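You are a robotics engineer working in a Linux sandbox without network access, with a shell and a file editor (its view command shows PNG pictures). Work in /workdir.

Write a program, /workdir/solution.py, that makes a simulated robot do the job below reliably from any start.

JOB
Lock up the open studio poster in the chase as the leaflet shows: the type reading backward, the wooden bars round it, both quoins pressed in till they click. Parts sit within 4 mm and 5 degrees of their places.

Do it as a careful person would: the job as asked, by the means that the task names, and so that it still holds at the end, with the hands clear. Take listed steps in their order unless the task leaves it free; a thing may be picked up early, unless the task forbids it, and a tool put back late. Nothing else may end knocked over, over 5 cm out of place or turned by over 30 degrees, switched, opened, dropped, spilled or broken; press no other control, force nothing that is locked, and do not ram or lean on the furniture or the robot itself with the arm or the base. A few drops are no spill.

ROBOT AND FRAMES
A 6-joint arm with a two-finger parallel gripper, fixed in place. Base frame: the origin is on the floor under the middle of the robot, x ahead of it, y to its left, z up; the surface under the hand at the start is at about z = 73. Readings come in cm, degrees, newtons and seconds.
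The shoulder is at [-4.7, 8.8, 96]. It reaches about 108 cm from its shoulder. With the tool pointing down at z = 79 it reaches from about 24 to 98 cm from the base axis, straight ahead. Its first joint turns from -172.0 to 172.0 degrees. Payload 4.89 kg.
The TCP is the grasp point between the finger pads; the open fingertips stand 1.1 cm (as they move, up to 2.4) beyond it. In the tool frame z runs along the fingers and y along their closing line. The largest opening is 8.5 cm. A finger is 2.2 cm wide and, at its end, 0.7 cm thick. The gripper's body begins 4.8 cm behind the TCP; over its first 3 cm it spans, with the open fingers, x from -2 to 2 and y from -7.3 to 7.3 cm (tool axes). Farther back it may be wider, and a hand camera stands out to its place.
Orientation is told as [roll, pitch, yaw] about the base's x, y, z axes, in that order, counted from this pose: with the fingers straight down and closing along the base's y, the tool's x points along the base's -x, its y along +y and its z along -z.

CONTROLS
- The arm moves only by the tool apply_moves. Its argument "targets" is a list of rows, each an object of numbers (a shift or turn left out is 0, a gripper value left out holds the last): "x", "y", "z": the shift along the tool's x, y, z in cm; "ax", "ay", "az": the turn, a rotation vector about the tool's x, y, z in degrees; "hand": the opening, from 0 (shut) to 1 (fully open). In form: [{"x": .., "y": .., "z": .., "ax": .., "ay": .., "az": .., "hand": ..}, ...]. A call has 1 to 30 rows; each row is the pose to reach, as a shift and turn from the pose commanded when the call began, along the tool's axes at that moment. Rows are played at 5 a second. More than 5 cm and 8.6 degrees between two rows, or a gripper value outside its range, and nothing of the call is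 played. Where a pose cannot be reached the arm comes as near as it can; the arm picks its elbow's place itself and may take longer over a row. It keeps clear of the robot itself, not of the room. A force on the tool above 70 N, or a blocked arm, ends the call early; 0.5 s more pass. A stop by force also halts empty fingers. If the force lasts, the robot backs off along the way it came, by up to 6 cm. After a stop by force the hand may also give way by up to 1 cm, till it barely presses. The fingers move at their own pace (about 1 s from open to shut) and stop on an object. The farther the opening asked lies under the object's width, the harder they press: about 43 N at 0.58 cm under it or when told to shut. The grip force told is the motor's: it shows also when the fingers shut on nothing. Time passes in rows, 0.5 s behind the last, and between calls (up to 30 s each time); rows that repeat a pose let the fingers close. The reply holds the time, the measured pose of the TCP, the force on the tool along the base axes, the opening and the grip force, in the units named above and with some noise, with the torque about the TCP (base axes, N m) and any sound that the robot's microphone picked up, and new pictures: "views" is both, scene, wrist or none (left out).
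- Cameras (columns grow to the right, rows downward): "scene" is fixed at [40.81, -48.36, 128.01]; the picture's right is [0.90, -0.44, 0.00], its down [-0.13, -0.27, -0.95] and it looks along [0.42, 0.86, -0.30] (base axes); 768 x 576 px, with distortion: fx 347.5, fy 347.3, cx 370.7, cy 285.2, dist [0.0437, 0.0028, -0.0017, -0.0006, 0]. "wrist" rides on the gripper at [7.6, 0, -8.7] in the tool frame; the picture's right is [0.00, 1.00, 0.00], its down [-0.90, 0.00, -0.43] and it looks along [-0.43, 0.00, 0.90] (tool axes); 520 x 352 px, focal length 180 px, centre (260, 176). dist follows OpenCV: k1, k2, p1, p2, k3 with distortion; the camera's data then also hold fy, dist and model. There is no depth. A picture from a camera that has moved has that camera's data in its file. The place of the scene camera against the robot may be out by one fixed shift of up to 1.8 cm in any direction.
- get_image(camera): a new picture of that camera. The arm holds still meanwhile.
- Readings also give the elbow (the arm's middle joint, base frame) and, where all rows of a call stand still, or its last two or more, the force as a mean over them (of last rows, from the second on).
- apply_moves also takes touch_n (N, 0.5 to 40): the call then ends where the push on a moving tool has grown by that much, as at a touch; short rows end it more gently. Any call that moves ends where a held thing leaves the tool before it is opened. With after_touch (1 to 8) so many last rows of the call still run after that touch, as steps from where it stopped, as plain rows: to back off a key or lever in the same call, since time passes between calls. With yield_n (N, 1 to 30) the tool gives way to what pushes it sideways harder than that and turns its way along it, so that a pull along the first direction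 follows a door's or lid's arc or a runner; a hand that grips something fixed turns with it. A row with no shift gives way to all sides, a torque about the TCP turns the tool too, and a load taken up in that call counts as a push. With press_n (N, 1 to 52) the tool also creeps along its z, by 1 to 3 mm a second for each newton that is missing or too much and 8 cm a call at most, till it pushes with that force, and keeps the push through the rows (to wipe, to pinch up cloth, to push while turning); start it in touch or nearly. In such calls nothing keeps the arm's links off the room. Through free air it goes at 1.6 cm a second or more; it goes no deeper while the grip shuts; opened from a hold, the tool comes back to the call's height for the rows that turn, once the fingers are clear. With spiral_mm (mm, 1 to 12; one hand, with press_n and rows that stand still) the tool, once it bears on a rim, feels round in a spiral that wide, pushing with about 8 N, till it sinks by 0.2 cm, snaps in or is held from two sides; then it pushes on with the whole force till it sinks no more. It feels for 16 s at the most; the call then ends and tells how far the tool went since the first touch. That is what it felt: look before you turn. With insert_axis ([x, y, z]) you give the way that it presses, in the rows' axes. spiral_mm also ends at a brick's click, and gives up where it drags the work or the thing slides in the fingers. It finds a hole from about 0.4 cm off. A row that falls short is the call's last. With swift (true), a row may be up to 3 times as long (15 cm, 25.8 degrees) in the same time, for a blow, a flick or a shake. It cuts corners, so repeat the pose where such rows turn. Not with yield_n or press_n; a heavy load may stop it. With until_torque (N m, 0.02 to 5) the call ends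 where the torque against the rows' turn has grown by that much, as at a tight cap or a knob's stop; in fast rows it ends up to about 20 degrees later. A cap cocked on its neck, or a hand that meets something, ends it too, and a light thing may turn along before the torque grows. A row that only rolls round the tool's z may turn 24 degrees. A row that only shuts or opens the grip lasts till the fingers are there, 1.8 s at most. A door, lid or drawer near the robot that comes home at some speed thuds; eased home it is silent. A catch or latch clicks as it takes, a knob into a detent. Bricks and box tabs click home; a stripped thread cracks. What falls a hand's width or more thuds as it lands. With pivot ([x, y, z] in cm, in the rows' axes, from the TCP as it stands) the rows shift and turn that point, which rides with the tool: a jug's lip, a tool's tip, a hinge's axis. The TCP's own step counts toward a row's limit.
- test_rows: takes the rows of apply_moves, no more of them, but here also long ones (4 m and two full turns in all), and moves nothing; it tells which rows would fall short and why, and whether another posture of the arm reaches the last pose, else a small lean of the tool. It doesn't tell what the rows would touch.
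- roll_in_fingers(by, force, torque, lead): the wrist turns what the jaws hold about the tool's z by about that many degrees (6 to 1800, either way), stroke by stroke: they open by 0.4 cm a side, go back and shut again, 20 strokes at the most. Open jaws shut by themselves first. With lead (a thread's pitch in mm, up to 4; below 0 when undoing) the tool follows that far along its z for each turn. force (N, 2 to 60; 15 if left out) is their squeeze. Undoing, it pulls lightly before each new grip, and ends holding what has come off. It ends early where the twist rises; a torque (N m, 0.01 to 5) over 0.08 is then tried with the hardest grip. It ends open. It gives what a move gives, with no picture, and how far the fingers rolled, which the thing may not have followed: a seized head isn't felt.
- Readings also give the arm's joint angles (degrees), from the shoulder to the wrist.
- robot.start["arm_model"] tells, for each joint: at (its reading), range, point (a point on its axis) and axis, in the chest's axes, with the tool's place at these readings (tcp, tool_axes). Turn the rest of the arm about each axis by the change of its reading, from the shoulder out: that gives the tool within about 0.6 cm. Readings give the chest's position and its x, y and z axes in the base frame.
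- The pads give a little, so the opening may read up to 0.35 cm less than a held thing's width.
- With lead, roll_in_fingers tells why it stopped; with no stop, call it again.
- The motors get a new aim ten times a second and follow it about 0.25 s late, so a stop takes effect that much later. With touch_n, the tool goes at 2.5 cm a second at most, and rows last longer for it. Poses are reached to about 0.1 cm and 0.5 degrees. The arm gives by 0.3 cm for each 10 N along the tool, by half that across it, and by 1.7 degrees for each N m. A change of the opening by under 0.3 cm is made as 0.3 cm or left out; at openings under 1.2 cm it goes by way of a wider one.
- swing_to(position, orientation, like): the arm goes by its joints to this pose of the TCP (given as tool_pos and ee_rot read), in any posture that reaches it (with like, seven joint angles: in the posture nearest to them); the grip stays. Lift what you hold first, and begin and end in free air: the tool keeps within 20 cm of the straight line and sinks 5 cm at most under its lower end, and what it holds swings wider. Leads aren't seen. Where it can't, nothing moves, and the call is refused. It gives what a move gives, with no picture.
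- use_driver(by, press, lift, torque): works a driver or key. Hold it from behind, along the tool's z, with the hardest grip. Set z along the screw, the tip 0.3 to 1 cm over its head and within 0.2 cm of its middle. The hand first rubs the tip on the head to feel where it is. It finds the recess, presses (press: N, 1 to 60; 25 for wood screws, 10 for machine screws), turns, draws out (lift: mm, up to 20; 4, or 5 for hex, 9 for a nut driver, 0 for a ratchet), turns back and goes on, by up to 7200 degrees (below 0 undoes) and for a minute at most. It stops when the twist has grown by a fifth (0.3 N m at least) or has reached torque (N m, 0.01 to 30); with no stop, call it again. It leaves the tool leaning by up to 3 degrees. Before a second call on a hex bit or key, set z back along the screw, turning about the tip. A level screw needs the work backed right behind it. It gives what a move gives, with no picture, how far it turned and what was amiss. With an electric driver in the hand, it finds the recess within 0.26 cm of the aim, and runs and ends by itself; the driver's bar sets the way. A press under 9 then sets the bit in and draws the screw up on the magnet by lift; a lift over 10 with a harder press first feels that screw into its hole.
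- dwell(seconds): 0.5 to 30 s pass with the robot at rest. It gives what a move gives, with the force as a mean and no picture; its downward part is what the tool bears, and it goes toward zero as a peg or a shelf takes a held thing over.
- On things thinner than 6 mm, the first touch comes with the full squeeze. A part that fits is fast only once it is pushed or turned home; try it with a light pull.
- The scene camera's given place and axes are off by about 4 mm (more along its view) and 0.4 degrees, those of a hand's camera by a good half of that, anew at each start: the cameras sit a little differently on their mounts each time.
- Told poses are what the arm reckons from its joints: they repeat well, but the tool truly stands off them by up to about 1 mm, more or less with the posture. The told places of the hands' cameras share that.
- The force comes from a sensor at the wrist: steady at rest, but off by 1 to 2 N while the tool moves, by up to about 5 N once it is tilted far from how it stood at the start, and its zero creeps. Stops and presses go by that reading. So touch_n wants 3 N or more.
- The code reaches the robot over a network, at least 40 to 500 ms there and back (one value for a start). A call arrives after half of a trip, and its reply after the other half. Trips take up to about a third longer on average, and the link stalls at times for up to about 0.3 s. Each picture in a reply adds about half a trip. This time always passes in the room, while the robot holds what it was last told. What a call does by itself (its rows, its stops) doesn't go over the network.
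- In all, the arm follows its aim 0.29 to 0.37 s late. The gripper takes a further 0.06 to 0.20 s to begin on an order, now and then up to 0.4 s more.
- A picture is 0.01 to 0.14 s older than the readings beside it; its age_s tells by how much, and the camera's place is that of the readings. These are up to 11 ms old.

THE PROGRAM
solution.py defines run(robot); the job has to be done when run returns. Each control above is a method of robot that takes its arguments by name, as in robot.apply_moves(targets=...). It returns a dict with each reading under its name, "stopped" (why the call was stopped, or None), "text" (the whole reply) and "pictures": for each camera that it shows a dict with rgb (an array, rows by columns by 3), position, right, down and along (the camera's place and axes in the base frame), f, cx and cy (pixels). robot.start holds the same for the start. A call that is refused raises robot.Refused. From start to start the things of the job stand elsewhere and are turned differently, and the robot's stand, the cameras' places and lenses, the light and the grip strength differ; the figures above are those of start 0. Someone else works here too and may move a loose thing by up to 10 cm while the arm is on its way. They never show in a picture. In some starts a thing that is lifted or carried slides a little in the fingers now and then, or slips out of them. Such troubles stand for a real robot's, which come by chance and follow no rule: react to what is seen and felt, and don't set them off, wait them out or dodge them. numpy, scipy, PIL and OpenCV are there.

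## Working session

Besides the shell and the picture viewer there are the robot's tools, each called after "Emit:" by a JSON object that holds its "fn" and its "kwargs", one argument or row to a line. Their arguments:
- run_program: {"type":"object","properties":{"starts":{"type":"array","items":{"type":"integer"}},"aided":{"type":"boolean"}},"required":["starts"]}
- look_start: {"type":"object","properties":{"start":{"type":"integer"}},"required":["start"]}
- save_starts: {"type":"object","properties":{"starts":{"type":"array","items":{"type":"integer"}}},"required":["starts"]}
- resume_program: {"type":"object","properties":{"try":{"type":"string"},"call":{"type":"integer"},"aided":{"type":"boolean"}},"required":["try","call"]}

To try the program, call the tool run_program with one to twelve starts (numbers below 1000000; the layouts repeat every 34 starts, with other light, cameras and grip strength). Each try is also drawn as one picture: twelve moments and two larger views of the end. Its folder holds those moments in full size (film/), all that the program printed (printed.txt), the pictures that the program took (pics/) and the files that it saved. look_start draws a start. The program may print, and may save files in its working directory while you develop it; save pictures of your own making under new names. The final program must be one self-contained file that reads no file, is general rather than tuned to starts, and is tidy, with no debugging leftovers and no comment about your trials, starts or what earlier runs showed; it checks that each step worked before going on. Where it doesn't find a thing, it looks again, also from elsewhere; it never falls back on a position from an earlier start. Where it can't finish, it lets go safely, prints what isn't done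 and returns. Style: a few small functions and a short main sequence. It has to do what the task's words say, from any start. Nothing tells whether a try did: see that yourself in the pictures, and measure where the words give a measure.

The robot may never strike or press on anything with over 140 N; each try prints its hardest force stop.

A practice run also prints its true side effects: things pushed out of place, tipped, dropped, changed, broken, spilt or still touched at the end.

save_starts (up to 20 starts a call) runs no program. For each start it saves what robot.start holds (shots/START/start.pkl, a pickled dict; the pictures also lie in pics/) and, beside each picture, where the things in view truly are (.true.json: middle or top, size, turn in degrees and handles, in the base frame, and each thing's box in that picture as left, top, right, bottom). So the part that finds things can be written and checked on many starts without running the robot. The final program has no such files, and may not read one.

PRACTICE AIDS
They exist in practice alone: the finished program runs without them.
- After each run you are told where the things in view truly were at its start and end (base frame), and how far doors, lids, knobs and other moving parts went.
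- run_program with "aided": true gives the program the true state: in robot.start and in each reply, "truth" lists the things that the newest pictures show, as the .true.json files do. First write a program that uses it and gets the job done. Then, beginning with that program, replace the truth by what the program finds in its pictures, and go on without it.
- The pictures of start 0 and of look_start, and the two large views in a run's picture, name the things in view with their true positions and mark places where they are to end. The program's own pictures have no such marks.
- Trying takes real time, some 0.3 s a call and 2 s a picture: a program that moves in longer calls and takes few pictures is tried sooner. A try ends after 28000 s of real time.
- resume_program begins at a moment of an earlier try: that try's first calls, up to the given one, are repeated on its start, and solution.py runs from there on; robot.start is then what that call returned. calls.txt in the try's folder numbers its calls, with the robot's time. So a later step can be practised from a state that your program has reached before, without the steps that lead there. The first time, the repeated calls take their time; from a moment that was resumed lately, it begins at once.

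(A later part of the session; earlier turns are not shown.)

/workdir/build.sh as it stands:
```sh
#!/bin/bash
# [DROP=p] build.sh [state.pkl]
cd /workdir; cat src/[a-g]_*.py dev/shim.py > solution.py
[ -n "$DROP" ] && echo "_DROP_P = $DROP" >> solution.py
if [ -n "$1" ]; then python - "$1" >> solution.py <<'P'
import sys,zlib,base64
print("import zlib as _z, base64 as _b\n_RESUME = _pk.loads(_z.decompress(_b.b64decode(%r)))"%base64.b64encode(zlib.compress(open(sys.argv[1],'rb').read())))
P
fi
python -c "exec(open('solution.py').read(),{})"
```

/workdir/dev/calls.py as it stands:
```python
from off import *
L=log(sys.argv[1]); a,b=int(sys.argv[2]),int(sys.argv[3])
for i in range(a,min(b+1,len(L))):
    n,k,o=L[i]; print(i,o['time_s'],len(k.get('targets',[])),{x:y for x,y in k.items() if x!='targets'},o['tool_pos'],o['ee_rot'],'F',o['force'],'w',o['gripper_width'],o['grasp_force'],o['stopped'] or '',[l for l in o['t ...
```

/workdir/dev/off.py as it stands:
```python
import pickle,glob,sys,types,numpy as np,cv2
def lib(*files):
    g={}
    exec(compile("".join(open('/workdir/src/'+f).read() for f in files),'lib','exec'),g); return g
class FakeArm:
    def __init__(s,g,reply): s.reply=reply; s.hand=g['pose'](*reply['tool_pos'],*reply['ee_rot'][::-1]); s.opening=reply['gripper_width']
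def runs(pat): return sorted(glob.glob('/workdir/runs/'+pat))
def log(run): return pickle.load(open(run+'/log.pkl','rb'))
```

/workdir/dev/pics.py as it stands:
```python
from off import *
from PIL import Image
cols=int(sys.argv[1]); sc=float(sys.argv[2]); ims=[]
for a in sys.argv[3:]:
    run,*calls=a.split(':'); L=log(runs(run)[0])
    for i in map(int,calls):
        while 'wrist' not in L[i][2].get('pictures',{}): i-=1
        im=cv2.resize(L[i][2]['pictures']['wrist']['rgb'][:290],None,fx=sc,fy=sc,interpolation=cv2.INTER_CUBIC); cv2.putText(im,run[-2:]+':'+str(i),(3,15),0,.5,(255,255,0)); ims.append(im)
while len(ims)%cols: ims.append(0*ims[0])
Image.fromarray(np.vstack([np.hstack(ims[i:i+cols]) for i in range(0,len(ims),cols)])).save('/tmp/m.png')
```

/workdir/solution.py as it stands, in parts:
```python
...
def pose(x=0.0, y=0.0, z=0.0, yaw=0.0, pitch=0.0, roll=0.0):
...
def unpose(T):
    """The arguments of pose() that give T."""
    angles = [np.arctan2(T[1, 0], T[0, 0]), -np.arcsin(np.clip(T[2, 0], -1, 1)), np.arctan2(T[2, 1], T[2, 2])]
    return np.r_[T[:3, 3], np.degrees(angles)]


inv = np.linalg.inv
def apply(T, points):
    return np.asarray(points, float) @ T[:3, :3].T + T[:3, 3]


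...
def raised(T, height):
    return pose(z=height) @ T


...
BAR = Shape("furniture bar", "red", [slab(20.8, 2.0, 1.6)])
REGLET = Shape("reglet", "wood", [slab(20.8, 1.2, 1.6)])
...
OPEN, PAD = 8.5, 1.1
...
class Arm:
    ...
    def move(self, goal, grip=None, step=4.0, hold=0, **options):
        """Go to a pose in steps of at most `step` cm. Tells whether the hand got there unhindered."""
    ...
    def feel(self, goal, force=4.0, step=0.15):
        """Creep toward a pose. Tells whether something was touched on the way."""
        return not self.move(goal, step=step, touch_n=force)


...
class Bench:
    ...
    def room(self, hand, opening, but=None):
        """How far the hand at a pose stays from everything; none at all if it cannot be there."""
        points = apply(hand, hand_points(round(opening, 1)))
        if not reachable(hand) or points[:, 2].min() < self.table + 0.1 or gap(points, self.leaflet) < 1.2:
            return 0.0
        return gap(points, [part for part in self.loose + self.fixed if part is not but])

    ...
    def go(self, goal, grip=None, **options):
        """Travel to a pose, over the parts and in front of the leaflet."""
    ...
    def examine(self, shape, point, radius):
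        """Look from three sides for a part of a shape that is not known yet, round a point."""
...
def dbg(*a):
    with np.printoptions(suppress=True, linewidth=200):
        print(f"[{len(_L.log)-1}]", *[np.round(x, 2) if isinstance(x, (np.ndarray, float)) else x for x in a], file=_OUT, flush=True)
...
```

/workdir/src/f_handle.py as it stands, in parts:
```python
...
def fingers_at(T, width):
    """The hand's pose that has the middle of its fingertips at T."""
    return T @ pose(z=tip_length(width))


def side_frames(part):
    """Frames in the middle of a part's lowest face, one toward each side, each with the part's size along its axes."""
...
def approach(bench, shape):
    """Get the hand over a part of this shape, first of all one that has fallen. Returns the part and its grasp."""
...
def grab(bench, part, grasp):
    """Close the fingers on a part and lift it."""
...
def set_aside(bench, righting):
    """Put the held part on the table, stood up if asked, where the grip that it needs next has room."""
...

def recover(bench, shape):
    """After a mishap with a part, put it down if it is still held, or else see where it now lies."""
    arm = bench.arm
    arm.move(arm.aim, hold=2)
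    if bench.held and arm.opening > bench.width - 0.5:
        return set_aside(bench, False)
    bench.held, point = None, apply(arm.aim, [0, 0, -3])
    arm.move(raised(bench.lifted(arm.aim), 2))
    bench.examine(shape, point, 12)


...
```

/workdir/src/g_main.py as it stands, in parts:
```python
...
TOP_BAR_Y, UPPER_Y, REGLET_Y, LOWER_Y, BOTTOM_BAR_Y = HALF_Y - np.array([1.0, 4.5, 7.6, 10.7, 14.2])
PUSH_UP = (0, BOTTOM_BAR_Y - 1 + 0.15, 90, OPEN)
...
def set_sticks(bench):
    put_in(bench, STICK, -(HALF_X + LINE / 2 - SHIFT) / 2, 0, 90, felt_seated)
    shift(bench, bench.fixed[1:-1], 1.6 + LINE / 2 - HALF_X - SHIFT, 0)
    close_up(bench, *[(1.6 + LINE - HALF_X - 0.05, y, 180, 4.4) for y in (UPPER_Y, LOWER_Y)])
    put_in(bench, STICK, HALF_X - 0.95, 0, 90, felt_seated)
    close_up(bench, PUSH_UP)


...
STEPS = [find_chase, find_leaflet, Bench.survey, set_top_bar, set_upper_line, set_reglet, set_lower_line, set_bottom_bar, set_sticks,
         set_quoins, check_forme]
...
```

Emit:
{"fn": "run_program", "kwargs": {
  "starts": [37,38,39,40,41,42,43,44,45,46,48,49]
}}

```text
start 37: the program ran to its end; ended at 772 s after 362 calls; force stops 0; side effects: none; picture: runs/022_start37/film.png
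truly, at the start (base frame, cm): long furniture bar middle [59.8, 17.7, 73.8], turned 114.0 degrees; star type block middle [45.8, 71.7, 74.2], turned 42.0 degrees; letter o type block middle [25.3, 51.3, 74.2], turned 134.0 degrees; letter p type block middle [22.6, 85.0, 74.2], turned -32.0 degrees; letter e type block middle [41.2, 36.9, 74.2], turned 127.0 degrees; letter n type block middle [31.6, 58.2, 74.2], turned -129.0 degrees; star type block middle [40.4, 69.7, 74.2], turned -139.0 degrees; thin reglet middle [68.5, 39.8, 73.8], turned 26.0 degrees; letter s type block middle [59.5, 62.5, 74.2], turned 45.0 degrees; letter t type block middle [15.7, 74.7, 74.2], turned -121.0 degrees; letter u type block middle [22.2, 66.0, 74.2], turned -23.0 degrees; letter d type block middle [14.2, 62.4, 74.2], turned -1.0 degrees; letter i type block middle [34.3, 76.1, 74.2], turned -137.0 degrees; letter o type block middle [39.5, 85.7, 74.2], turned -5.0 degrees; long furniture bar middle [77.5, 34.8, 73.8], turned 41.0 degrees; side stick middle [78.4, 24.4, 73.8], turned 59.0 degrees
truly, at the end (base frame, cm): long furniture bar middle [55.1, 54.5, 74.4], turned 135.0 degrees; star type block middle [46.3, 58.3, 74.8], turned -45.0 degrees; letter o type block middle [56.4, 48.3, 74.8], turned -45.0 degrees; letter p type block middle [53.8, 50.9, 74.8], turned -45.0 degrees; letter e type block middle [51.6, 53.0, 74.8], turned -45.0 degrees; letter n type block middle [49.0, 55.6, 74.8], turned 135.0 degrees; star type block middle [58.9, 45.7, 74.8], turned 135.0 degrees; thin reglet middle [50.4, 49.8, 74.4], turned -45.0 degrees; letter s type block middle [54.4, 41.5, 74.8], turned -45.0 degrees; letter t type block middle [51.9, 44.0, 74.8], turned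 -45.0 degrees; letter u type block middle [49.3, 46.6, 74.8], turned -45.0 degrees; letter d type block middle [46.5, 49.3, 74.8], turned -45.0 degrees; letter i type block middle [44.5, 51.4, 74.8], turned 135.0 degrees; letter o type block middle [42.4, 53.5, 74.8], turned 135.0 degrees; long furniture bar middle [45.8, 45.2, 74.4], turned -45.0 degrees; side stick middle [41.8, 57.2, 74.4], turned 45.0 degrees
The forme is locked up.
cpu 27

start 38: the program ran to its end; ended at 894 s after 418 calls; force stops 0; side effects: none; picture: runs/022_start38/film.png
truly, at the start (base frame, cm): long furniture bar middle [70.6, 56.9, 73.8], turned 127.0 degrees; star type block middle [53.5, 74.5, 74.2], turned 21.0 degrees; letter o type block middle [30.3, 69.2, 74.2], turned -29.0 degrees; letter p type block middle [25.3, 76.5, 74.2], turned -10.0 degrees; letter e type block middle [48.7, 82.8, 74.2], turned 114.0 degrees; letter n type block middle [36.5, 86.4, 74.2], turned 112.0 degrees; star type block middle [40.8, 77.2, 74.2], turned 50.0 degrees; thin reglet middle [81.1, 41.3, 73.8], turned -150.0 degrees; letter s type block middle [36.6, 64.4, 74.2], turned -121.0 degrees; letter t type block middle [33.3, 53.6, 74.2], turned 130.0 degrees; letter u type block middle [26.1, 59.4, 74.2], turned 144.0 degrees; letter d type block middle [33.2, 95.1, 74.2], turned 134.0 degrees; letter i type block middle [50.6, 35.3, 74.2], turned 92.0 degrees; letter o type block middle [61.1, 69.5, 74.2], turned 38.0 degrees; long furniture bar middle [84.1, 32.8, 73.8], turned 46.0 degrees; side stick middle [85.3, 13.1, 73.8], turned 59.0 degrees
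truly, at the end (base frame, cm): long furniture bar middle [52.8, 45.2, 74.4], turned 135.0 degrees; star type block middle [53.4, 58.3, 74.8], turned -45.0 degrees; letter o type block middle [63.4, 48.3, 74.8], turned -45.0 degrees; letter p type block middle [60.8, 50.9, 74.8], turned -45.0 degrees; letter e type block middle [58.7, 53.0, 74.8], turned -45.0 degrees; letter n type block middle [56.1, 55.6, 74.8], turned -45.0 degrees; star type block middle [66.0, 45.7, 74.8], turned -45.0 degrees; thin reglet middle [57.5, 49.9, 74.4], turned 135.0 degrees; letter s type block middle [61.5, 41.5, 74.8], turned 135.0 degrees; letter t type block middle [59.0, 44.0, 74.8], turned -45.0 degrees; letter u type block middle [56.4, 46.6, 74.8], turned -45.0 degrees; letter d type block middle [53.6, 49.3, 74.8], turned -45.0 degrees; letter i type block middle [51.6, 51.4, 74.8], turned -45.0 degrees; letter o type block middle [49.4, 53.5, 74.8], turned -45.0 degrees; long furniture bar middle [62.2, 54.5, 74.4], turned -45.0 degrees; side stick middle [48.9, 57.2, 74.4], turned 45.0 degrees
The forme is locked up.
cpu 35

start 39: the program ran to its end; ended at 827 s after 362 calls; force stops 0; side effects: none; picture: runs/022_start39/film.png
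truly, at the start (base frame, cm): long furniture bar middle [66.8, 33.2, 73.8], turned 56.0 degrees; star type block middle [18.1, 60.7, 74.2], turned 74.0 degrees; letter o type block middle [33.4, 52.3, 74.2], turned 123.0 degrees; letter p type block middle [34.9, 82.1, 74.2], turned 150.0 degrees; letter e type block middle [35.8, 61.4, 74.2], turned 127.0 degrees; letter n type block middle [17.8, 86.4, 74.2], turned -159.0 degrees; star type block middle [13.3, 66.2, 74.2], turned -56.0 degrees; thin reglet middle [64.1, 52.4, 73.8], turned -47.0 degrees; letter s type block middle [29.8, 68.5, 74.2], turned 129.0 degrees; letter t type block middle [41.4, 74.8, 74.2], turned -153.0 degrees; letter u type block middle [40.1, 38.2, 74.2], turned -55.0 degrees; letter d type block middle [26.3, 56.5, 74.2], turned 61.0 degrees; letter i type block middle [48.5, 67.7, 74.2], turned 118.0 degrees; letter o type block middle [7.9, 73.8, 74.2], turned 81.0 degrees; long furniture bar middle [81.8, 31.2, 73.8], turned -129.0 degrees; side stick middle [75.9, 49.0, 73.8], turned -48.0 degrees
truly, at the end (base frame, cm): long furniture bar middle [49.3, 41.7, 74.4], turned -45.0 degrees; star type block middle [49.8, 54.8, 74.8], turned -45.0 degrees; letter o type block middle [59.9, 44.8, 74.8], turned -45.0 degrees; letter p type block middle [57.2, 47.4, 74.8], turned -45.0 degrees; letter e type block middle [55.1, 49.5, 74.8], turned -45.0 degrees; letter n type block middle [52.5, 52.2, 74.8], turned 135.0 degrees; star type block middle [62.4, 42.3, 74.8], turned 135.0 degrees; thin reglet middle [53.9, 46.3, 74.4], turned -45.0 degrees; letter s type block middle [57.9, 38.0, 74.8], turned -45.0 degrees; letter t type block middle [55.4, 40.5, 74.8], turned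 -45.0 degrees; letter u type block middle [52.8, 43.1, 74.8], turned -45.0 degrees; letter d type block middle [50.1, 45.8, 74.8], turned -45.0 degrees; letter i type block middle [48.0, 47.9, 74.8], turned -45.0 degrees; letter o type block middle [45.9, 50.0, 74.8], turned -45.0 degrees; long furniture bar middle [58.6, 51.0, 74.4], turned 135.0 degrees; side stick middle [45.4, 53.6, 74.4], turned 45.0 degrees
The forme is locked up.
cpu 29

start 40: the program ran to its end; ended at 922 s after 392 calls; force stops 0; side effects: none; picture: runs/022_start40/film.png
truly, at the start (base frame, cm): long furniture bar middle [70.5, 41.7, 73.8], turned 41.0 degrees; star type block middle [34.8, 76.3, 74.2], turned -90.0 degrees; letter o type block middle [28.8, 61.9, 74.2], turned 101.0 degrees; letter p type block middle [19.0, 68.0, 74.2], turned 88.0 degrees; letter e type block middle [30.0, 47.3, 74.2], turned 116.0 degrees; letter n type block middle [52.5, 69.1, 74.2], turned 9.0 degrees; star type block middle [16.9, 59.9, 74.2], turned -128.0 degrees; thin reglet middle [46.8, 32.9, 73.8], turned -42.0 degrees; letter s type block middle [40.0, 87.0, 74.2], turned 105.0 degrees; letter t type block middle [24.9, 81.6, 74.2], turned -160.0 degrees; letter u type block middle [69.6, 54.3, 74.2], turned -29.0 degrees; letter d type block middle [24.4, 52.9, 74.2], turned -80.0 degrees; letter i type block middle [42.1, 68.4, 74.2], turned 44.0 degrees; letter o type block middle [48.5, 82.9, 74.2], turned 56.0 degrees; long furniture bar middle [76.6, 37.6, 73.8], turned 37.0 degrees; side stick middle [79.9, 31.3, 73.8], turned -121.0 degrees
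truly, at the end (base frame, cm): long furniture bar middle [55.1, 54.5, 74.4], turned -45.0 degrees; star type block middle [46.3, 58.4, 74.8], turned 135.0 degrees; letter o type block middle [56.3, 48.3, 74.8], turned -45.0 degrees; letter p type block middle [53.7, 50.9, 74.8], turned -45.0 degrees; letter e type block middle [51.6, 53.1, 74.8], turned -45.0 degrees; letter n type block middle [49.0, 55.7, 74.8], turned -45.0 degrees; star type block middle [58.9, 45.8, 74.8], turned 135.0 degrees; thin reglet middle [50.4, 49.9, 74.4], turned -45.0 degrees; letter s type block middle [54.4, 41.5, 74.8], turned 135.0 degrees; letter t type block middle [51.9, 44.0, 74.8], turned -45.0 degrees; letter u type block middle [49.3, 46.6, 74.8], turned -45.0 degrees; letter d type block middle [46.5, 49.3, 74.8], turned -45.0 degrees; letter i type block middle [44.5, 51.4, 74.8], turned -45.0 degrees; letter o type block middle [42.4, 53.5, 74.8], turned 135.0 degrees; long furniture bar middle [45.8, 45.2, 74.4], turned -45.0 degrees; side stick middle [41.8, 57.1, 74.4], turned -135.0 degrees
The forme is locked up.
cpu 31

start 41: the program ran to its end; ended at 924 s after 373 calls; force stops 0; side effects: none; picture: runs/022_start41/film.png
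truly, at the start (base frame, cm): long furniture bar middle [66.6, 32.0, 73.8], turned 36.0 degrees; star type block middle [24.6, 87.6, 74.2], turned 99.0 degrees; letter o type block middle [19.9, 74.1, 74.2], turned 31.0 degrees; letter p type block middle [13.2, 61.4, 74.2], turned 64.0 degrees; letter e type block middle [42.1, 35.3, 74.2], turned 134.0 degrees; letter n type block middle [37.6, 63.1, 74.2], turned 145.0 degrees; star type block middle [19.7, 54.1, 74.2], turned -66.0 degrees; thin reglet middle [82.8, 31.9, 73.8], turned -134.0 degrees; letter s type block middle [44.7, 78.4, 74.2], turned -19.0 degrees; letter t type block middle [14.5, 69.5, 74.2], turned 16.0 degrees; letter u type block middle [49.7, 72.6, 74.2], turned -28.0 degrees; letter d type block middle [32.6, 74.3, 74.2], turned -86.0 degrees; letter i type block middle [33.5, 56.8, 74.2], turned -131.0 degrees; letter o type block middle [22.5, 61.4, 74.2], turned 35.0 degrees; long furniture bar middle [85.2, 9.8, 73.8], turned 59.0 degrees; side stick middle [82.9, 23.6, 73.8], turned 46.0 degrees
truly, at the end (base frame, cm): long furniture bar middle [49.3, 41.6, 74.4], turned -45.0 degrees; star type block middle [62.5, 42.2, 74.8], turned -45.0 degrees; letter o type block middle [45.9, 50.0, 74.8], turned -45.0 degrees; letter p type block middle [57.3, 47.4, 74.8], turned -45.0 degrees; letter e type block middle [55.2, 49.5, 74.8], turned -45.0 degrees; letter n type block middle [52.5, 52.1, 74.8], turned 135.0 degrees; star type block middle [49.9, 54.8, 74.8], turned 135.0 degrees; thin reglet middle [54.0, 46.3, 74.4], turned 135.0 degrees; letter s type block middle [57.9, 38.0, 74.8], turned -45.0 degrees; letter t type block middle [55.4, 40.5, 74.8], turned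 -45.0 degrees; letter u type block middle [52.8, 43.1, 74.8], turned -45.0 degrees; letter d type block middle [50.1, 45.8, 74.8], turned -45.0 degrees; letter i type block middle [48.0, 47.9, 74.8], turned 135.0 degrees; letter o type block middle [59.9, 44.8, 74.8], turned -45.0 degrees; long furniture bar middle [58.6, 51.0, 74.4], turned -45.0 degrees; side stick middle [45.3, 53.6, 74.4], turned 45.0 degrees
The forme is locked up.
cpu 33

start 42: the program ran to its end; ended at 736 s after 343 calls; force stops 0; side effects: none; picture: runs/022_start42/film.png
truly, at the start (base frame, cm): long furniture bar middle [70.4, 26.7, 73.8], turned 47.0 degrees; star type block middle [58.7, 79.5, 74.2], turned -77.0 degrees; letter o type block middle [38.3, 51.4, 74.2], turned 157.0 degrees; letter p type block middle [15.4, 73.9, 74.2], turned 52.0 degrees; letter e type block middle [29.7, 51.0, 74.2], turned -134.0 degrees; letter n type block middle [48.8, 88.2, 74.2], turned -39.0 degrees; star type block middle [46.6, 79.6, 74.2], turned -82.0 degrees; thin reglet middle [82.7, 31.8, 73.8], turned 40.0 degrees; letter s type block middle [26.7, 62.9, 74.2], turned -149.0 degrees; letter t type block middle [41.8, 67.7, 74.2], turned -20.0 degrees; letter u type block middle [53.9, 65.1, 74.2], turned 38.0 degrees; letter d type block middle [28.8, 83.5, 74.2], turned 36.0 degrees; letter i type block middle [36.8, 76.0, 74.2], turned -67.0 degrees; letter o type block middle [31.9, 92.2, 74.2], turned 43.0 degrees; long furniture bar middle [83.6, 26.1, 73.8], turned 46.0 degrees; side stick middle [85.1, 21.5, 73.8], turned 46.0 degrees
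truly, at the end (base frame, cm): long furniture bar middle [56.1, 41.5, 74.4], turned -44.0 degrees; star type block middle [69.5, 42.2, 74.8], turned 135.0 degrees; letter o type block middle [66.9, 44.8, 74.8], turned 135.0 degrees; letter p type block middle [64.3, 47.4, 74.8], turned -45.0 degrees; letter e type block middle [62.2, 49.5, 74.8], turned -45.0 degrees; letter n type block middle [59.6, 52.1, 74.8], turned 135.0 degrees; star type block middle [56.7, 54.6, 74.8], turned 135.0 degrees; thin reglet middle [60.9, 46.2, 74.4], turned -44.0 degrees; letter s type block middle [64.9, 37.9, 74.8], turned 135.0 degrees; letter t type block middle [62.4, 40.4, 74.8], turned -45.0 degrees; letter u type block middle [59.7, 42.9, 74.8], turned -45.0 degrees; letter d type block middle [56.9, 45.6, 74.8], turned -45.0 degrees; letter i type block middle [54.9, 47.7, 74.8], turned 135.0 degrees; letter o type block middle [52.7, 49.8, 74.8], turned 135.0 degrees; long furniture bar middle [65.7, 51.0, 74.4], turned -45.0 degrees; side stick middle [52.4, 53.6, 74.4], turned 45.0 degrees
Stopped: the type does not close up. Not done: set sticks, set quoins, check forme
cpu 20

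start 43: the program ran to its end; ended at 878 s after 392 calls; force stops 0; side effects: none; picture: runs/022_start43/film.png
truly, at the start (base frame, cm): long furniture bar middle [72.1, 30.2, 73.8], turned 40.0 degrees; star type block middle [45.3, 85.4, 74.2], turned -170.0 degrees; letter o type block middle [30.2, 54.1, 74.2], turned 120.0 degrees; letter p type block middle [50.1, 90.7, 74.2], turned -35.0 degrees; letter e type block middle [46.2, 37.8, 74.2], turned -119.0 degrees; letter n type block middle [36.9, 77.4, 74.2], turned 70.0 degrees; star type block middle [49.6, 74.9, 74.2], turned -22.0 degrees; thin reglet middle [72.4, 54.6, 73.8], turned 147.0 degrees; letter s type block middle [38.1, 51.5, 74.2], turned 134.0 degrees; letter t type block middle [29.2, 68.7, 74.2], turned 75.0 degrees; letter u type block middle [39.3, 43.3, 74.2], turned -161.0 degrees; letter d type block middle [35.1, 61.1, 74.2], turned 38.0 degrees; letter i type block middle [17.5, 66.3, 74.2], turned 51.0 degrees; letter o type block middle [24.8, 82.2, 74.2], turned -169.0 degrees; long furniture bar middle [86.6, 33.7, 73.8], turned 42.0 degrees; side stick middle [94.7, 9.1, 73.8], turned -160.0 degrees
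truly, at the end (base frame, cm): long furniture bar middle [65.7, 51.0, 74.4], turned -45.0 degrees; star type block middle [69.5, 42.2, 74.8], turned -45.0 degrees; letter o type block middle [67.0, 44.8, 74.8], turned -45.0 degrees; letter p type block middle [64.3, 47.4, 74.8], turned -45.0 degrees; letter e type block middle [62.2, 49.5, 74.8], turned -45.0 degrees; letter n type block middle [59.6, 52.1, 74.8], turned -45.0 degrees; star type block middle [56.9, 54.8, 74.8], turned -45.0 degrees; thin reglet middle [61.0, 46.3, 74.4], turned 135.0 degrees; letter s type block middle [65.0, 38.0, 74.8], turned -45.0 degrees; letter t type block middle [62.5, 40.5, 74.8], turned -45.0 degrees; letter u type block middle [59.9, 43.1, 74.8], turned -45.0 degrees; letter d type block middle [57.1, 45.8, 74.8], turned -45.0 degrees; letter i type block middle [55.1, 47.9, 74.8], turned -45.0 degrees; letter o type block middle [52.9, 50.0, 74.8], turned 135.0 degrees; long furniture bar middle [56.3, 41.7, 74.4], turned -45.0 degrees; side stick middle [68.3, 37.7, 74.4], turned -135.0 degrees
The forme is locked up.
cpu 30

start 44: the program ran to its end; ended at 977 s after 393 calls; force stops 0; side effects: none; picture: runs/022_start44/film.png
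truly, at the start (base frame, cm): long furniture bar middle [65.2, 56.7, 73.8], turned -56.0 degrees; star type block middle [37.3, 76.8, 74.2], turned 54.0 degrees; letter o type block middle [44.3, 71.0, 74.2], turned 110.0 degrees; letter p type block middle [37.0, 85.8, 74.2], turned -142.0 degrees; letter e type block middle [45.9, 28.0, 74.2], turned 109.0 degrees; letter n type block middle [16.6, 69.1, 74.2], turned 38.0 degrees; star type block middle [26.2, 56.2, 74.2], turned 55.0 degrees; thin reglet middle [70.8, 37.4, 73.8], turned -136.0 degrees; letter s type block middle [27.0, 93.6, 74.2], turned 111.0 degrees; letter t type block middle [15.4, 82.7, 74.2], turned 57.0 degrees; letter u type block middle [53.8, 67.4, 74.2], turned -158.0 degrees; letter d type block middle [31.8, 64.4, 74.2], turned 24.0 degrees; letter i type block middle [6.0, 78.3, 74.2], turned -166.0 degrees; letter o type block middle [28.9, 47.9, 74.2], turned -45.0 degrees; long furniture bar middle [74.4, 31.7, 73.8], turned 45.0 degrees; side stick middle [68.0, 16.3, 73.8], turned 41.0 degrees
truly, at the end (base frame, cm): long furniture bar middle [45.7, 45.2, 74.4], turned 135.0 degrees; star type block middle [46.3, 58.4, 74.8], turned -45.0 degrees; letter o type block middle [56.3, 48.3, 74.8], turned -45.0 degrees; letter p type block middle [53.7, 51.0, 74.8], turned -45.0 degrees; letter e type block middle [51.6, 53.1, 74.8], turned -45.0 degrees; letter n type block middle [49.0, 55.7, 74.8], turned -45.0 degrees; star type block middle [58.9, 45.8, 74.8], turned -45.0 degrees; thin reglet middle [50.4, 49.9, 74.4], turned 135.0 degrees; letter s type block middle [54.4, 41.5, 74.8], turned 135.0 degrees; letter t type block middle [51.9, 44.0, 74.8], turned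 -45.0 degrees; letter u type block middle [49.3, 46.6, 74.8], turned -45.0 degrees; letter d type block middle [46.5, 49.4, 74.8], turned -45.0 degrees; letter i type block middle [44.4, 51.4, 74.8], turned 135.0 degrees; letter o type block middle [42.3, 53.6, 74.8], turned 135.0 degrees; long furniture bar middle [55.1, 54.5, 74.4], turned -45.0 degrees; side stick middle [41.8, 57.2, 74.4], turned 45.0 degrees
The forme is locked up.
cpu 29

start 45: the program ran to its end; ended at 176 s after 72 calls; force stops 0; side effects: none; picture: runs/022_start45/film.png
truly, at the start (base frame, cm): long furniture bar middle [72.3, 32.0, 73.8], turned 56.0 degrees; star type block middle [24.8, 56.8, 74.2], turned -78.0 degrees; letter o type block middle [42.2, 58.8, 74.2], turned 74.0 degrees; letter p type block middle [49.7, 65.4, 74.2], turned -74.0 degrees; letter e type block middle [45.7, 36.2, 74.2], turned 50.0 degrees; letter n type block middle [59.4, 76.2, 74.2], turned 152.0 degrees; star type block middle [33.4, 53.2, 74.2], turned 156.0 degrees; thin reglet middle [86.0, 4.4, 73.8], turned 120.0 degrees; letter s type block middle [60.3, 88.5, 74.2], turned -83.0 degrees; letter t type block middle [33.8, 90.3, 74.2], turned 150.0 degrees; letter u type block middle [29.6, 73.2, 74.2], turned -21.0 degrees; letter d type block middle [40.0, 69.0, 74.2], turned 82.0 degrees; letter i type block middle [19.5, 70.7, 74.2], turned -9.0 degrees; letter o type block middle [23.9, 65.8, 74.2], turned 49.0 degrees; long furniture bar middle [86.7, 24.6, 73.8], turned 44.0 degrees; side stick middle [77.8, 24.0, 73.8], turned -130.0 degrees
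truly, at the end (base frame, cm): long furniture bar middle [72.3, 32.0, 73.8], turned 56.0 degrees; star type block middle [24.8, 56.8, 74.2], turned -78.0 degrees; letter o type block middle [42.2, 58.8, 74.2], turned 74.0 degrees; letter p type block middle [49.7, 65.4, 74.2], turned -74.0 degrees; letter e type block middle [45.7, 36.2, 74.2], turned 50.0 degrees; letter n type block middle [59.4, 76.2, 74.2], turned 152.0 degrees; star type block middle [33.4, 53.2, 74.2], turned 156.0 degrees; thin reglet middle [86.0, 4.4, 73.8], turned 120.0 degrees; letter s type block middle [60.3, 88.5, 74.2], turned -83.0 degrees; letter t type block middle [33.8, 90.3, 74.2], turned 150.0 degrees; letter u type block middle [29.6, 73.2, 74.2], turned -21.0 degrees; letter d type block middle [40.0, 69.0, 74.2], turned 82.0 degrees; letter i type block middle [19.5, 70.7, 74.2], turned -9.0 degrees; letter o type block middle [23.9, 65.8, 74.2], turned 49.0 degrees; long furniture bar middle [68.0, 35.7, 75.8], turned -41.0 degrees; side stick middle [77.8, 24.0, 73.8], turned -130.0 degrees
Stopped: there is no room to put the furniture bar down. Not done: set top bar, set upper line, set reglet, set lower line, set bottom bar, set sticks, set quoins, check forme
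cpu 16

start 46: the program ran to its end; ended at 861 s after 363 calls; force stops 0; side effects: none; picture: runs/022_start46/film.png
truly, at the start (base frame, cm): long furniture bar middle [70.8, 22.8, 73.8], turned 48.0 degrees; star type block middle [39.6, 43.4, 74.2], turned 44.0 degrees; letter o type block middle [45.2, 52.1, 74.2], turned 173.0 degrees; letter p type block middle [51.1, 78.5, 74.2], turned 89.0 degrees; letter e type block middle [32.7, 72.7, 74.2], turned 47.0 degrees; letter n type block middle [70.1, 53.7, 74.2], turned -57.0 degrees; star type block middle [47.9, 66.3, 74.2], turned 150.0 degrees; thin reglet middle [90.0, 37.2, 73.8], turned 41.0 degrees; letter s type block middle [43.8, 29.0, 74.2], turned 8.0 degrees; letter t type block middle [25.2, 50.4, 74.2], turned -40.0 degrees; letter u type block middle [23.9, 58.8, 74.2], turned 131.0 degrees; letter d type block middle [50.8, 59.4, 74.2], turned 120.0 degrees; letter i type block middle [33.6, 52.8, 74.2], turned -29.0 degrees; letter o type block middle [24.4, 75.6, 74.2], turned -102.0 degrees; long furniture bar middle [87.7, 20.3, 73.8], turned 52.0 degrees; side stick middle [81.1, -0.4, 73.8], turned -86.0 degrees
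truly, at the end (base frame, cm): long furniture bar middle [56.4, 34.6, 74.4], turned -45.0 degrees; star type block middle [56.9, 47.7, 74.8], turned -45.0 degrees; letter o type block middle [67.0, 37.7, 74.8], turned 135.0 degrees; letter p type block middle [64.4, 40.3, 74.8], turned -45.0 degrees; letter e type block middle [62.2, 42.4, 74.8], turned -45.0 degrees; letter n type block middle [59.6, 45.1, 74.8], turned -45.0 degrees; star type block middle [69.6, 35.1, 74.8], turned 135.0 degrees; thin reglet middle [61.0, 39.3, 74.4], turned -45.0 degrees; letter s type block middle [65.0, 30.9, 74.8], turned -45.0 degrees; letter t type block middle [62.5, 33.4, 74.8], turned -45.0 degrees; letter u type block middle [59.9, 36.0, 74.8], turned -45.0 degrees; letter d type block middle [57.1, 38.8, 74.8], turned -45.0 degrees; letter i type block middle [55.1, 40.8, 74.8], turned -45.0 degrees; letter o type block middle [53.0, 42.9, 74.8], turned 135.0 degrees; long furniture bar middle [65.7, 43.9, 74.4], turned -45.0 degrees; side stick middle [52.4, 46.5, 74.4], turned 45.0 degrees
The forme is locked up.
cpu 27

start 48: the program ran to its end; ended at 962 s after 423 calls; force stops 0; side effects: none; picture: runs/022_start48/film.png
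truly, at the start (base frame, cm): long furniture bar middle [52.3, 46.9, 73.8], turned 38.0 degrees; star type block middle [16.5, 83.8, 74.2], turned 111.0 degrees; letter o type block middle [-3.3, 77.3, 74.2], turned 48.0 degrees; letter p type block middle [-2.5, 87.5, 74.2], turned 65.0 degrees; letter e type block middle [27.6, 76.8, 74.2], turned 169.0 degrees; letter n type block middle [34.1, 81.2, 74.2], turned -103.0 degrees; star type block middle [-13.0, 82.0, 74.2], turned 90.0 degrees; thin reglet middle [57.0, 44.5, 73.8], turned 48.0 degrees; letter s type block middle [11.0, 73.0, 74.2], turned -114.0 degrees; letter t type block middle [-0.4, 68.8, 74.2], turned -170.0 degrees; letter u type block middle [51.7, 65.2, 74.2], turned 67.0 degrees; letter d type block middle [23.8, 88.9, 74.2], turned -12.0 degrees; letter i type block middle [16.1, 52.9, 74.2], turned -130.0 degrees; letter o type block middle [3.9, 90.5, 74.2], turned 42.0 degrees; long furniture bar middle [67.9, 44.1, 73.8], turned -125.0 degrees; side stick middle [62.3, 19.2, 73.8], turned 88.0 degrees
truly, at the end (base frame, cm): long furniture bar middle [40.9, 61.6, 74.4], turned -45.0 degrees; star type block middle [32.2, 65.4, 74.8], turned -45.0 degrees; letter o type block middle [42.2, 55.4, 74.8], turned -45.0 degrees; letter p type block middle [39.6, 58.0, 74.8], turned -45.0 degrees; letter e type block middle [37.5, 60.1, 74.8], turned -45.0 degrees; letter n type block middle [34.8, 62.7, 74.8], turned 135.0 degrees; star type block middle [44.7, 52.8, 74.8], turned -45.0 degrees; thin reglet middle [36.3, 56.9, 74.4], turned -45.0 degrees; letter s type block middle [40.2, 48.6, 74.8], turned 135.0 degrees; letter t type block middle [37.8, 51.1, 74.8], turned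 -45.0 degrees; letter u type block middle [35.2, 53.7, 74.8], turned -45.0 degrees; letter d type block middle [32.4, 56.4, 74.8], turned -45.0 degrees; letter i type block middle [30.3, 58.5, 74.8], turned 135.0 degrees; letter o type block middle [28.2, 60.6, 74.8], turned -45.0 degrees; long furniture bar middle [31.6, 52.2, 74.4], turned 135.0 degrees; side stick middle [43.7, 48.3, 74.4], turned 45.0 degrees
The forme is locked up.
cpu 42

start 49: the program ran to its end; ended at 854 s after 380 calls; force stops 0; side effects: none; picture: runs/022_start49/film.png
truly, at the start (base frame, cm): long furniture bar middle [49.8, 32.4, 73.8], turned 149.0 degrees; star type block middle [45.0, 57.7, 74.2], turned 35.0 degrees; letter o type block middle [58.1, 68.9, 74.2], turned 104.0 degrees; letter p type block middle [38.6, 86.8, 74.2], turned -148.0 degrees; letter e type block middle [69.3, 60.6, 74.2], turned 145.0 degrees; letter n type block middle [40.0, 53.0, 74.2], turned -34.0 degrees; star type block middle [33.5, 46.6, 74.2], turned -118.0 degrees; thin reglet middle [80.3, 34.2, 73.8], turned 39.0 degrees; letter s type block middle [77.5, 52.9, 74.2], turned 159.0 degrees; letter t type block middle [23.5, 80.0, 74.2], turned -3.0 degrees; letter u type block middle [35.1, 95.6, 74.2], turned -13.0 degrees; letter d type block middle [21.0, 61.2, 74.2], turned 154.0 degrees; letter i type block middle [49.3, 75.1, 74.2], turned -55.0 degrees; letter o type block middle [29.7, 67.7, 74.2], turned -10.0 degrees; long furniture bar middle [80.5, 23.5, 73.8], turned 35.0 degrees; side stick middle [87.3, 23.0, 73.8], turned 45.0 degrees
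truly, at the end (base frame, cm): long furniture bar middle [56.4, 41.7, 74.4], turned 135.0 degrees; star type block middle [56.9, 54.8, 74.8], turned -45.0 degrees; letter o type block middle [67.0, 44.8, 74.8], turned -45.0 degrees; letter p type block middle [64.3, 47.4, 74.8], turned -45.0 degrees; letter e type block middle [62.2, 49.5, 74.8], turned -45.0 degrees; letter n type block middle [59.6, 52.1, 74.8], turned -45.0 degrees; star type block middle [69.5, 42.2, 74.8], turned 135.0 degrees; thin reglet middle [61.0, 46.3, 74.4], turned -45.0 degrees; letter s type block middle [65.0, 38.0, 74.8], turned 135.0 degrees; letter t type block middle [62.5, 40.4, 74.8], turned -45.0 degrees; letter u type block middle [59.9, 43.1, 74.8], turned -45.0 degrees; letter d type block middle [57.1, 45.8, 74.8], turned -45.0 degrees; letter i type block middle [55.1, 47.9, 74.8], turned 135.0 degrees; letter o type block middle [53.0, 50.0, 74.8], turned -45.0 degrees; long furniture bar middle [65.7, 51.0, 74.4], turned -45.0 degrees; side stick middle [52.5, 53.6, 74.4], turned 45.0 degrees
The forme is locked up.
cpu 29
```

```bash
cd /workdir && python dev/rep.py runs/022_*
```

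```text
== runs/022_start37 363 calls The forme is locked up. | cpu 27
[362] laid 0.94 [ 0.15 -0.09 0.32] letter S 
== runs/022_start38 419 calls The forme is locked up. | cpu 35
[74] survey 16 [D E I O O P S T U fur quo quo r reg sid sid] 
[96] laid 0.56 [-0. -0.04 -0.41] letter E 
[167] survey 11 [D I O S T U fur quo quo sid sid] 
[222] laid 0.73 [ 0.13 0.15 -0.89] letter U 
[243] TROUBLE the fingers missed the letter S 
== runs/022_start39 363 calls The forme is locked up. | cpu 29
[38] TROUBLE the fingers missed the star 
[88] laid 0.7 [-0.05 -0.05 -1.62] letter P 
== runs/022_start40 393 calls The forme is locked up. | cpu 31
[66] laid 0.72 [0.01 0.04 1.52] letter E 
[179] slip letter U 
[335] slip quoin fit 
== runs/022_start41 374 calls The forme is locked up. | cpu 33
[22] survey 18 [D I N O O P S T U fur fur quo quo r r reg sid sid] 
[63] survey 16 [D E I O O P S T U fur quo quo r reg sid sid] 
[142] slip letter O 
[300] slip quoin right 
== runs/022_start42 344 calls Stopped: the type does not close up. Not done: set sticks, set quoins, check forme | cpu 20
[233] slip letter S 
[249] laid 0.78 [0.09 0.04 2.54] letter S 
[312] laid 1.0 [ 0.02 -0.37 0.29] star 
[312] laid 0.97 [ 0.04 -0.34 0.1 ] letter I 
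[312] laid 0.91 [ 0.04 -0.31 -0.72] letter D 
[312] laid 0.99 [ 0.03 -0.23 -0.09] letter U 
[312] laid 0.98 [ 0.05 -0.25 -0.09] letter T 
[312] laid 0.86 [ 0.07 -0.16 0.49] letter S 
[313] laid 1.0 [ 0.03 -0.34 -0.02] star 
[326] laid 0.96 [ 0.02 -0.38 -0.24] star 
[326] laid 1.0 [ 0.02 -0.35 0.06] letter I 
[326] laid 0.91 [ 0.04 -0.35 -0.1 ] letter D 
[326] laid 0.93 [ 0.02 -0.25 0.2 ] letter U 
[326] laid 0.98 [ 0.03 -0.26 -0.19] letter T 
[326] laid 0.89 [ 0.05 -0.18 0.52] letter S 
[327] laid 0.95 [-0. -0.31 0.06] star 
[327] laid 0.94 [ 0.01 -0.28 0.12] letter I 
[340] laid 1.0 [ 0.01 -0.36 0.32] star 
[340] laid 0.94 [ 0.03 -0.33 0.01] letter I 
[340] laid 0.88 [ 0.02 -0.32 -0.42] letter D 
[340] laid 0.96 [ 0.02 -0.24 0.05] letter U 
[340] laid 0.98 [ 0.03 -0.27 0.15] letter T 
[340] laid 0.84 [ 0.05 -0.2 0.68] letter S 
[341] laid 1.0 [ 0.03 -0.32 0.06] star 
== runs/022_start43 393 calls The forme is locked up. | cpu 30
[106] slip star fetch 
[187] laid 1.0 [-0.16 0.07 -0.94] letter I 
== runs/022_start44 394 calls The forme is locked up. | cpu 29
[107] survey 13 [D I O S T U fur quo quo r reg sid sid] 
[176] hold 0.44 [-0.01 0. 0.19] 0.47 [ 0. -0.05 0.14] 4.99 <letter D>
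[225] laid 0.84 [ 0. -0.14 2.08] letter S 
[376] lay 0.03 True [ 0.06 0. 1.48 0.14 -0. 0.1 <quoin fit>
== runs/022_start45 73 calls Stopped: there is no room to put the furniture bar down. Not done: set top bar, set upper line, set reglet, set lower line, set bottom bar, set sticks, set quoins, check forme | cpu 16
[26] TROUBLE the fingers met something on their way to the furniture bar 
[46] slip furniture bar 
[57] slip furniture bar 
[62] examine furniture bar [[12.3 -0.9 2.2 -175.7 0.0 -90.0]] 
[67] TROUBLE there is no room to put the furniture bar down 
== runs/022_start46 364 calls The forme is locked up. | cpu 27
[60] TROUBLE the fingers missed the letter E 
[76] laid 0.59 [ 0.01 0.01 -0.18] letter E 
[294] laid 1.0 [ 0.23 -0.03 0.14] star 
[363] laid 1.0 [ 0.21 -0.05 0.05] star 
== runs/022_start48 424 calls The forme is locked up. | cpu 42
[179] slip letter T 
[243] slip side stick 
[281] slip side stick 
[329] slip quoin fit 
[373] slip quoin fit 
== runs/022_start49 381 calls The forme is locked up. | cpu 29
[340] slip quoin right 
[352] TROUBLE the arm was held up on its way 
  reach 352
```

```bash
cd /workdir && cut -c1-200 runs/022_start45/dbg.txt | tail -22; python dev/calls.py runs/022_start45 40 58 | cut -c1-150;  awk -F'[][]' '$2>=270 && $2<=313' runs/022_start42/dbg.txt | grep -v fits | cut -c1-150; python dev/pics.py 2 1.3 022_start45:60:62 022_start42:312:313
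```

```text
[13] chase [ 60.47  45.57  73.55 -45.01  -0.     0.  ] 0.66 [ 0.18  0.04  0.25 -0.06 -0.16 -0.03] 8
[13] STEP 1 find_leaflet
[14] leaflet [  5.33  21.42  -0.6  -16.    -0.     0.  ] 0.82
[14] STEP 2 survey
[22] survey 19 ['D', 'E', 'I', 'N', 'O', 'O', 'P', 'S', 'T', 'U', 'fur', 'fur', 'quo', 'quo', 'r', 'r', 'reg', 'sid', 'sid']
[22] STEP 3 set_top_bar
[23] grab furniture bar fit [33.39  3.56  2.82 89.49 -0.    0.  ] 
[26] TROUBLE the fingers met something on their way to the furniture bar 
[31] fits [(0.89, 0.57, [79.4, 20.5, 73.0, 44.5, -0.0, 0.0]), (0.89, 0.57, [79.4, 20.5, 73.0, 44.5, -0.0, 0.0]), (0.89, 0.57, [79.4, 20.5, 73.0, -135.5, 0.0, -0.0])]
[31] examine furniture bar [[31.2, -4.3, -0.6, 89.5, -0.0, 0.0]] 
[32] grab furniture bar fetch [31.13 -4.34  3.08 89.47 -0.    0.  ] 
[36] aside [ 34.  -15.    3.2  -0.    0.   -0. ]
[42] grab furniture bar fit [ 33.93 -14.97   2.82  -0.17  -0.     0.  ] 
[46] TROUBLE the furniture bar did not come up stopped in row 3: the held thing left the tool; the commande
[51] fits [(0.99, 0.73, [71.0, 8.1, 73.0, -44.5, -0.0, -0.0]), (0.99, 0.73, [71.0, 8.1, 73.0, 135.5, 0.0, 0.0]), (0.99, 0.73, [71.0, 8.1, 73.0, -44.5, -0.0, -0.0])]
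[51] examine furniture bar [[34.0, -19.0, -0.6, 0.5, -0.0, -0.0]] 
[52] grab furniture bar fit [ 33.94 -19.01   2.82   0.4   -0.    -0.  ] 
[57] TROUBLE the arm was held up on its way stopped in row 9: the held thing left the tool; the commande
[62] fits [(0.87, 0.62, [68.6, 36.3, 75.7, 139.3, 0.0, -90.0]), (0.87, 0.62, [68.6, 36.3, 75.7, 139.3, 0.0, -90.0]), (0.87, 0.62, [67.5, 35.0, 75.8, 139.4, -0.0, 90.0])]
[62] examine furniture bar [[12.3, -0.9, 2.2, -175.7, 0.0, -90.0]] 
[63] grab furniture bar fetch [12.32 -1.67  4.01  4.39 -0.    0.  ] 
[67] TROUBLE there is no room to put the furniture bar down 
40 105.2 3 {} [73.9, 10.95, 76.75] [0.0, -0.1, -45.4] F [0.9, -0.8, 0.4] w 2.49 0.0  []
41 106.5 3 {} [73.87, 10.94, 79.21] [0.0, -0.1, -45.4] F [0.6, 0.1, -0.1] w 2.49 0.0  []
42 108.2 4 {'views': 'wrist'} [73.9, 10.93, 83.45] [0.1, -0.1, -45.0] F [0.6, 0.0, -0.3] w 8.52 0.0  []
43 110.4 5 {} [73.85, 10.97, 78.92] [0.0, 0.0, -45.0] F [0.2, 0.1, 0.9] w 3.36 0.1  []
44 112.8 8 {'touch_n': 6} [73.87, 10.96, 76.34] [0.0, 0.1, -45.0] F [1.1, -0.1, 0.2] w 3.36 0.0  []
45 114.8 3 {} [73.87, 10.95, 76.34] [0.0, 0.1, -45.0] F [0.6, -0.4, 0.5] w 2.01 40.8  []
46 116.4 3 {} [73.87, 10.95, 80.18] [0.0, 0.0, -45.5] F [0.3, -0.2, -0.4] w 0.84 0.0 stopped in row 3: the held thing left the tool; the commanded pos
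47 117.8 3 {} [73.87, 10.95, 80.19] [0.0, 0.0, -45.5] F [0.2, 0.0, -0.4] w 1.32 0.1  []
48 118.7 1 {} [73.86, 10.95, 82.14] [0.0, 0.0, -45.5] F [0.2, -0.1, 0.0] w 1.32 0.1  []
49 120.7 5 {'views': 'wrist'} [74.7, 10.38, 89.25] [0.0, -17.9, -32.3] F [1.1, -0.2, -0.7] w 8.49 0.0  []
50 124.0 12 {'views': 'wrist'} [83.7, 16.18, 84.48] [-0.1, 24.8, 27.8] F [1.1, 0.0, 1.4] w 8.49 0.0  []
51 127.3 12 {'views': 'wrist'} [73.92, 11.94, 89.27] [0.0, -18.2, 88.0] F [0.0, -0.4, -0.5] w 8.49 0.0  []
52 133.8 19 {'views': 'wrist'} [71.05, 8.1, 83.36] [0.0, 0.0, -44.7] F [0.5, 0.0, -0.1] w 8.49 0.0  []
53 135.7 5 {} [70.99, 8.13, 78.96] [0.0, 0.0, -44.6] F [0.5, -0.2, 0.0] w 3.39 0.1  []
54 138.1 8 {'touch_n': 6} [71.0, 8.14, 76.34] [0.0, 0.0, -44.6] F [0.6, 0.0, 0.1] w 3.45 0.1  []
55 140.0 3 {} [71.0, 8.14, 76.35] [-0.1, 0.0, -44.6] F [0.7, -0.5, 0.0] w 2.01 40.8  []
56 141.4 3 {} [71.08, 8.07, 80.15] [-0.1, 0.0, -44.6] F [0.2, -0.4, -0.8] w 2.01 40.4  []
57 143.9 13 {'views': 'wrist'} [66.91, 41.9, 80.32] [0.0, -0.1, -45.2] F [-0.4, 0.2, -0.1] w 1.35 0.1 stopped in row 9: the held thing left the tool; 
58 145.4 3 {} [66.92, 41.88, 80.32] [0.2, 0.0, -45.2] F [-0.2, -0.5, -0.3] w 1.35 0.0  []
[273] hold 1.0 [-0.05  0.01  0.07] 1.0 [0.01 0.16 0.09] 2.0
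[275] lay 1.35 False [-0.    0.01  1.4  -0.13 -0.   -0.1 ] [-0.3, 0.1, 0.3]
[282] push 0 -6.52 90 False [-0.17 -0.02 -0.07] [-5.1, -4.3, 2.3]
[285] STEP 8 set_sticks
[286] grab side stick fit [34.47  1.74  2.84 90.68 -0.    0.  ] 
[291] hold 0.81 [-0.02  0.02  0.04] 0.75 [ 0.02 -0.    0.02] 1.6
[293] lay 1.29 False [ 0.01 -0.02  1.33  0.05 -0.3  -0.2 ] [-0.5, 0.0, 3.1]
[294] slide True [-0.11 -0.05  1.21 -0.05 -4.9  -0.2 ] [1.0, 0.8, 1.2]
[298] top [-0.04 -0.05 -0.02] [0.0, -0.2, 0.9]
[303] push 10.2 4.03 180 False [-0.1  -0.02 -0.  ] [2.5, -3.0, 0.6]
[309] push 10.2 -2.17 180 False [-0.12 -0.03  0.05] [3.2, -3.8, 0.1]
[312] laid 1.0 [ 0.02 -0.37  0.29] star
[312] laid 0.93 [ 0.03 -0.38  0.15] letter O
[312] laid 0.97 [ 0.04 -0.34  0.1 ] letter I
[312] laid 0.91 [ 0.04 -0.31 -0.72] letter D
[312] laid 0.99 [ 0.03 -0.23 -0.09] letter U
[312] laid 0.98 [ 0.05 -0.25 -0.09] letter T
[312] laid 0.86 [ 0.07 -0.16  0.49] letter S
[313] laid 1.0 [ 0.03 -0.34 -0.02] star
[313] laid 1.0 [ 0.   -0.41  0.04] letter O
```

View /tmp/m.png

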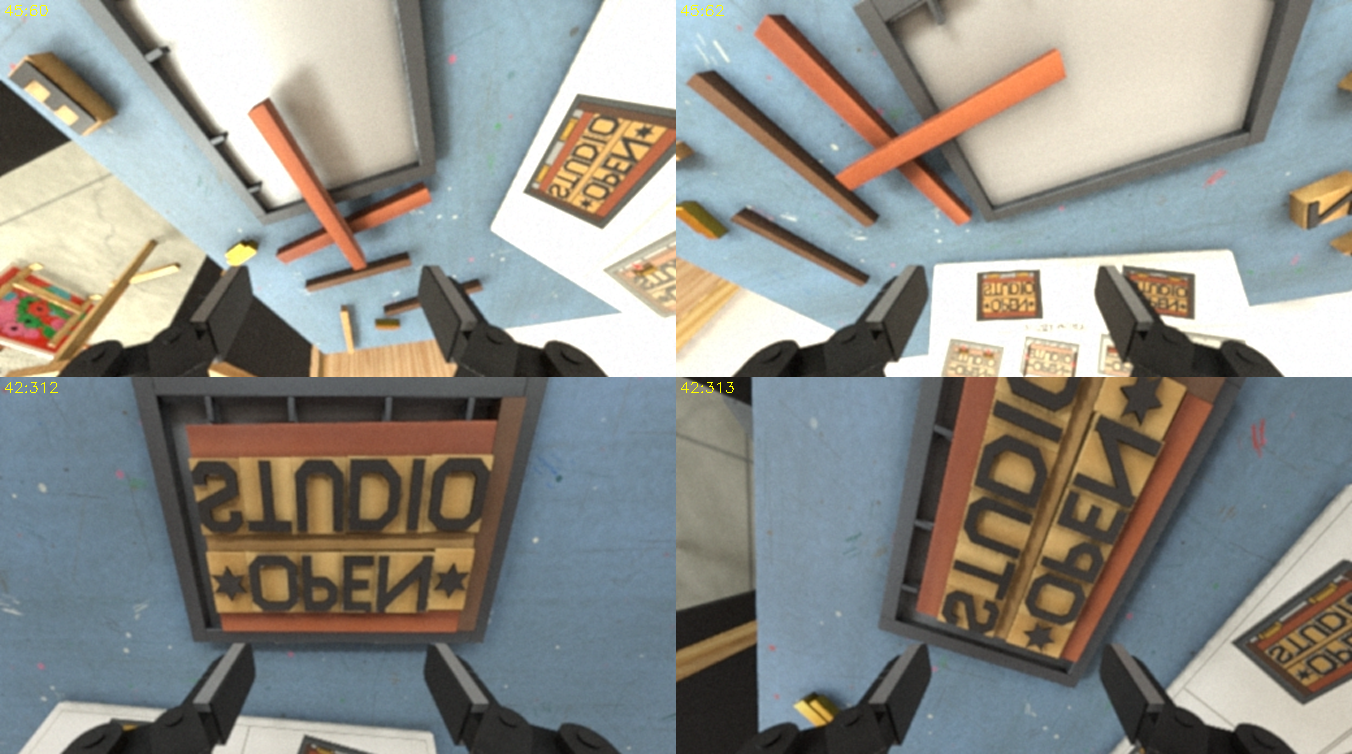

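```bash
cd /workdir && python - <<'P'
def sub(f,a,b,n=1):
    s=open(f).read(); assert s.count(a)==n,(f,a,s.count(a)); open(f,'w').write(s.replace(a,b))
f='src/g_main.py'
sub(f,'for y in (UPPER_Y, LOWER_Y)])','for y in (UPPER_Y, LOWER_Y)], PUSH_UP)')
f='src/f_handle.py'
sub(f,'''def recover(bench, shape):''','''def rolling_way(bench, part):
    """Poses in which the fingertips press on the rim of a bar's top and follow it round, if there is room for that."""
    for (frame, (_, width, height)), yaw in itertools.product(side_frames(part), (90, -90)):
        rims = [apply(pose(y=width / 2, roll=-angle), [0, -0.4, height - 0.15]) for angle in (0, 22, 44, 66)]
        way = [fingers_at(frame @ pose(0, y + PAD, z, yaw), OPEN) for _, y, z in rims]
        if all(bench.room(hand, OPEN, part) > 0.3 for hand in way + [raised(way[0], 3)]):
            return way


def roll_over(bench, part):
    """Roll a bar that lies on its side by a quarter turn."""
    way = rolling_way(bench, part)
    bench.go(raised(way[0], 2), OPEN, hold=2)
    if bench.arm.feel(raised(way[0], -0.4)):
        for hand in way:
            bench.arm.move(hand, step=0.2, hold=1)
            dbg("roll", unpose(inv(hand) @ bench.arm.hand)[:3], bench.arm.reply["force"])
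    bench.loose.remove(part)
    bench.examine(part.shape, part.middle, 6)


def recover(bench, shape):''')
P
grep -n "STEP 3" runs/022_start46/dbg.txt
./build.sh runs/022_start46/state3.pkl; cat >> solution.py <<'P'
def _test(bench):
    for shape in (REGLET, BAR):
        part, grasp = approach(bench, shape); grab(bench, part, grasp); set_aside(bench, False)
        part = bench.loose.pop(); bench.examine(shape, part.middle, 6)
        for i in range(4):
            roll_over(bench, bench.loose[-1])
STEPS[3:] = [_test]
P
```

```text
7:[22] STEP 3 set_top_bar
```

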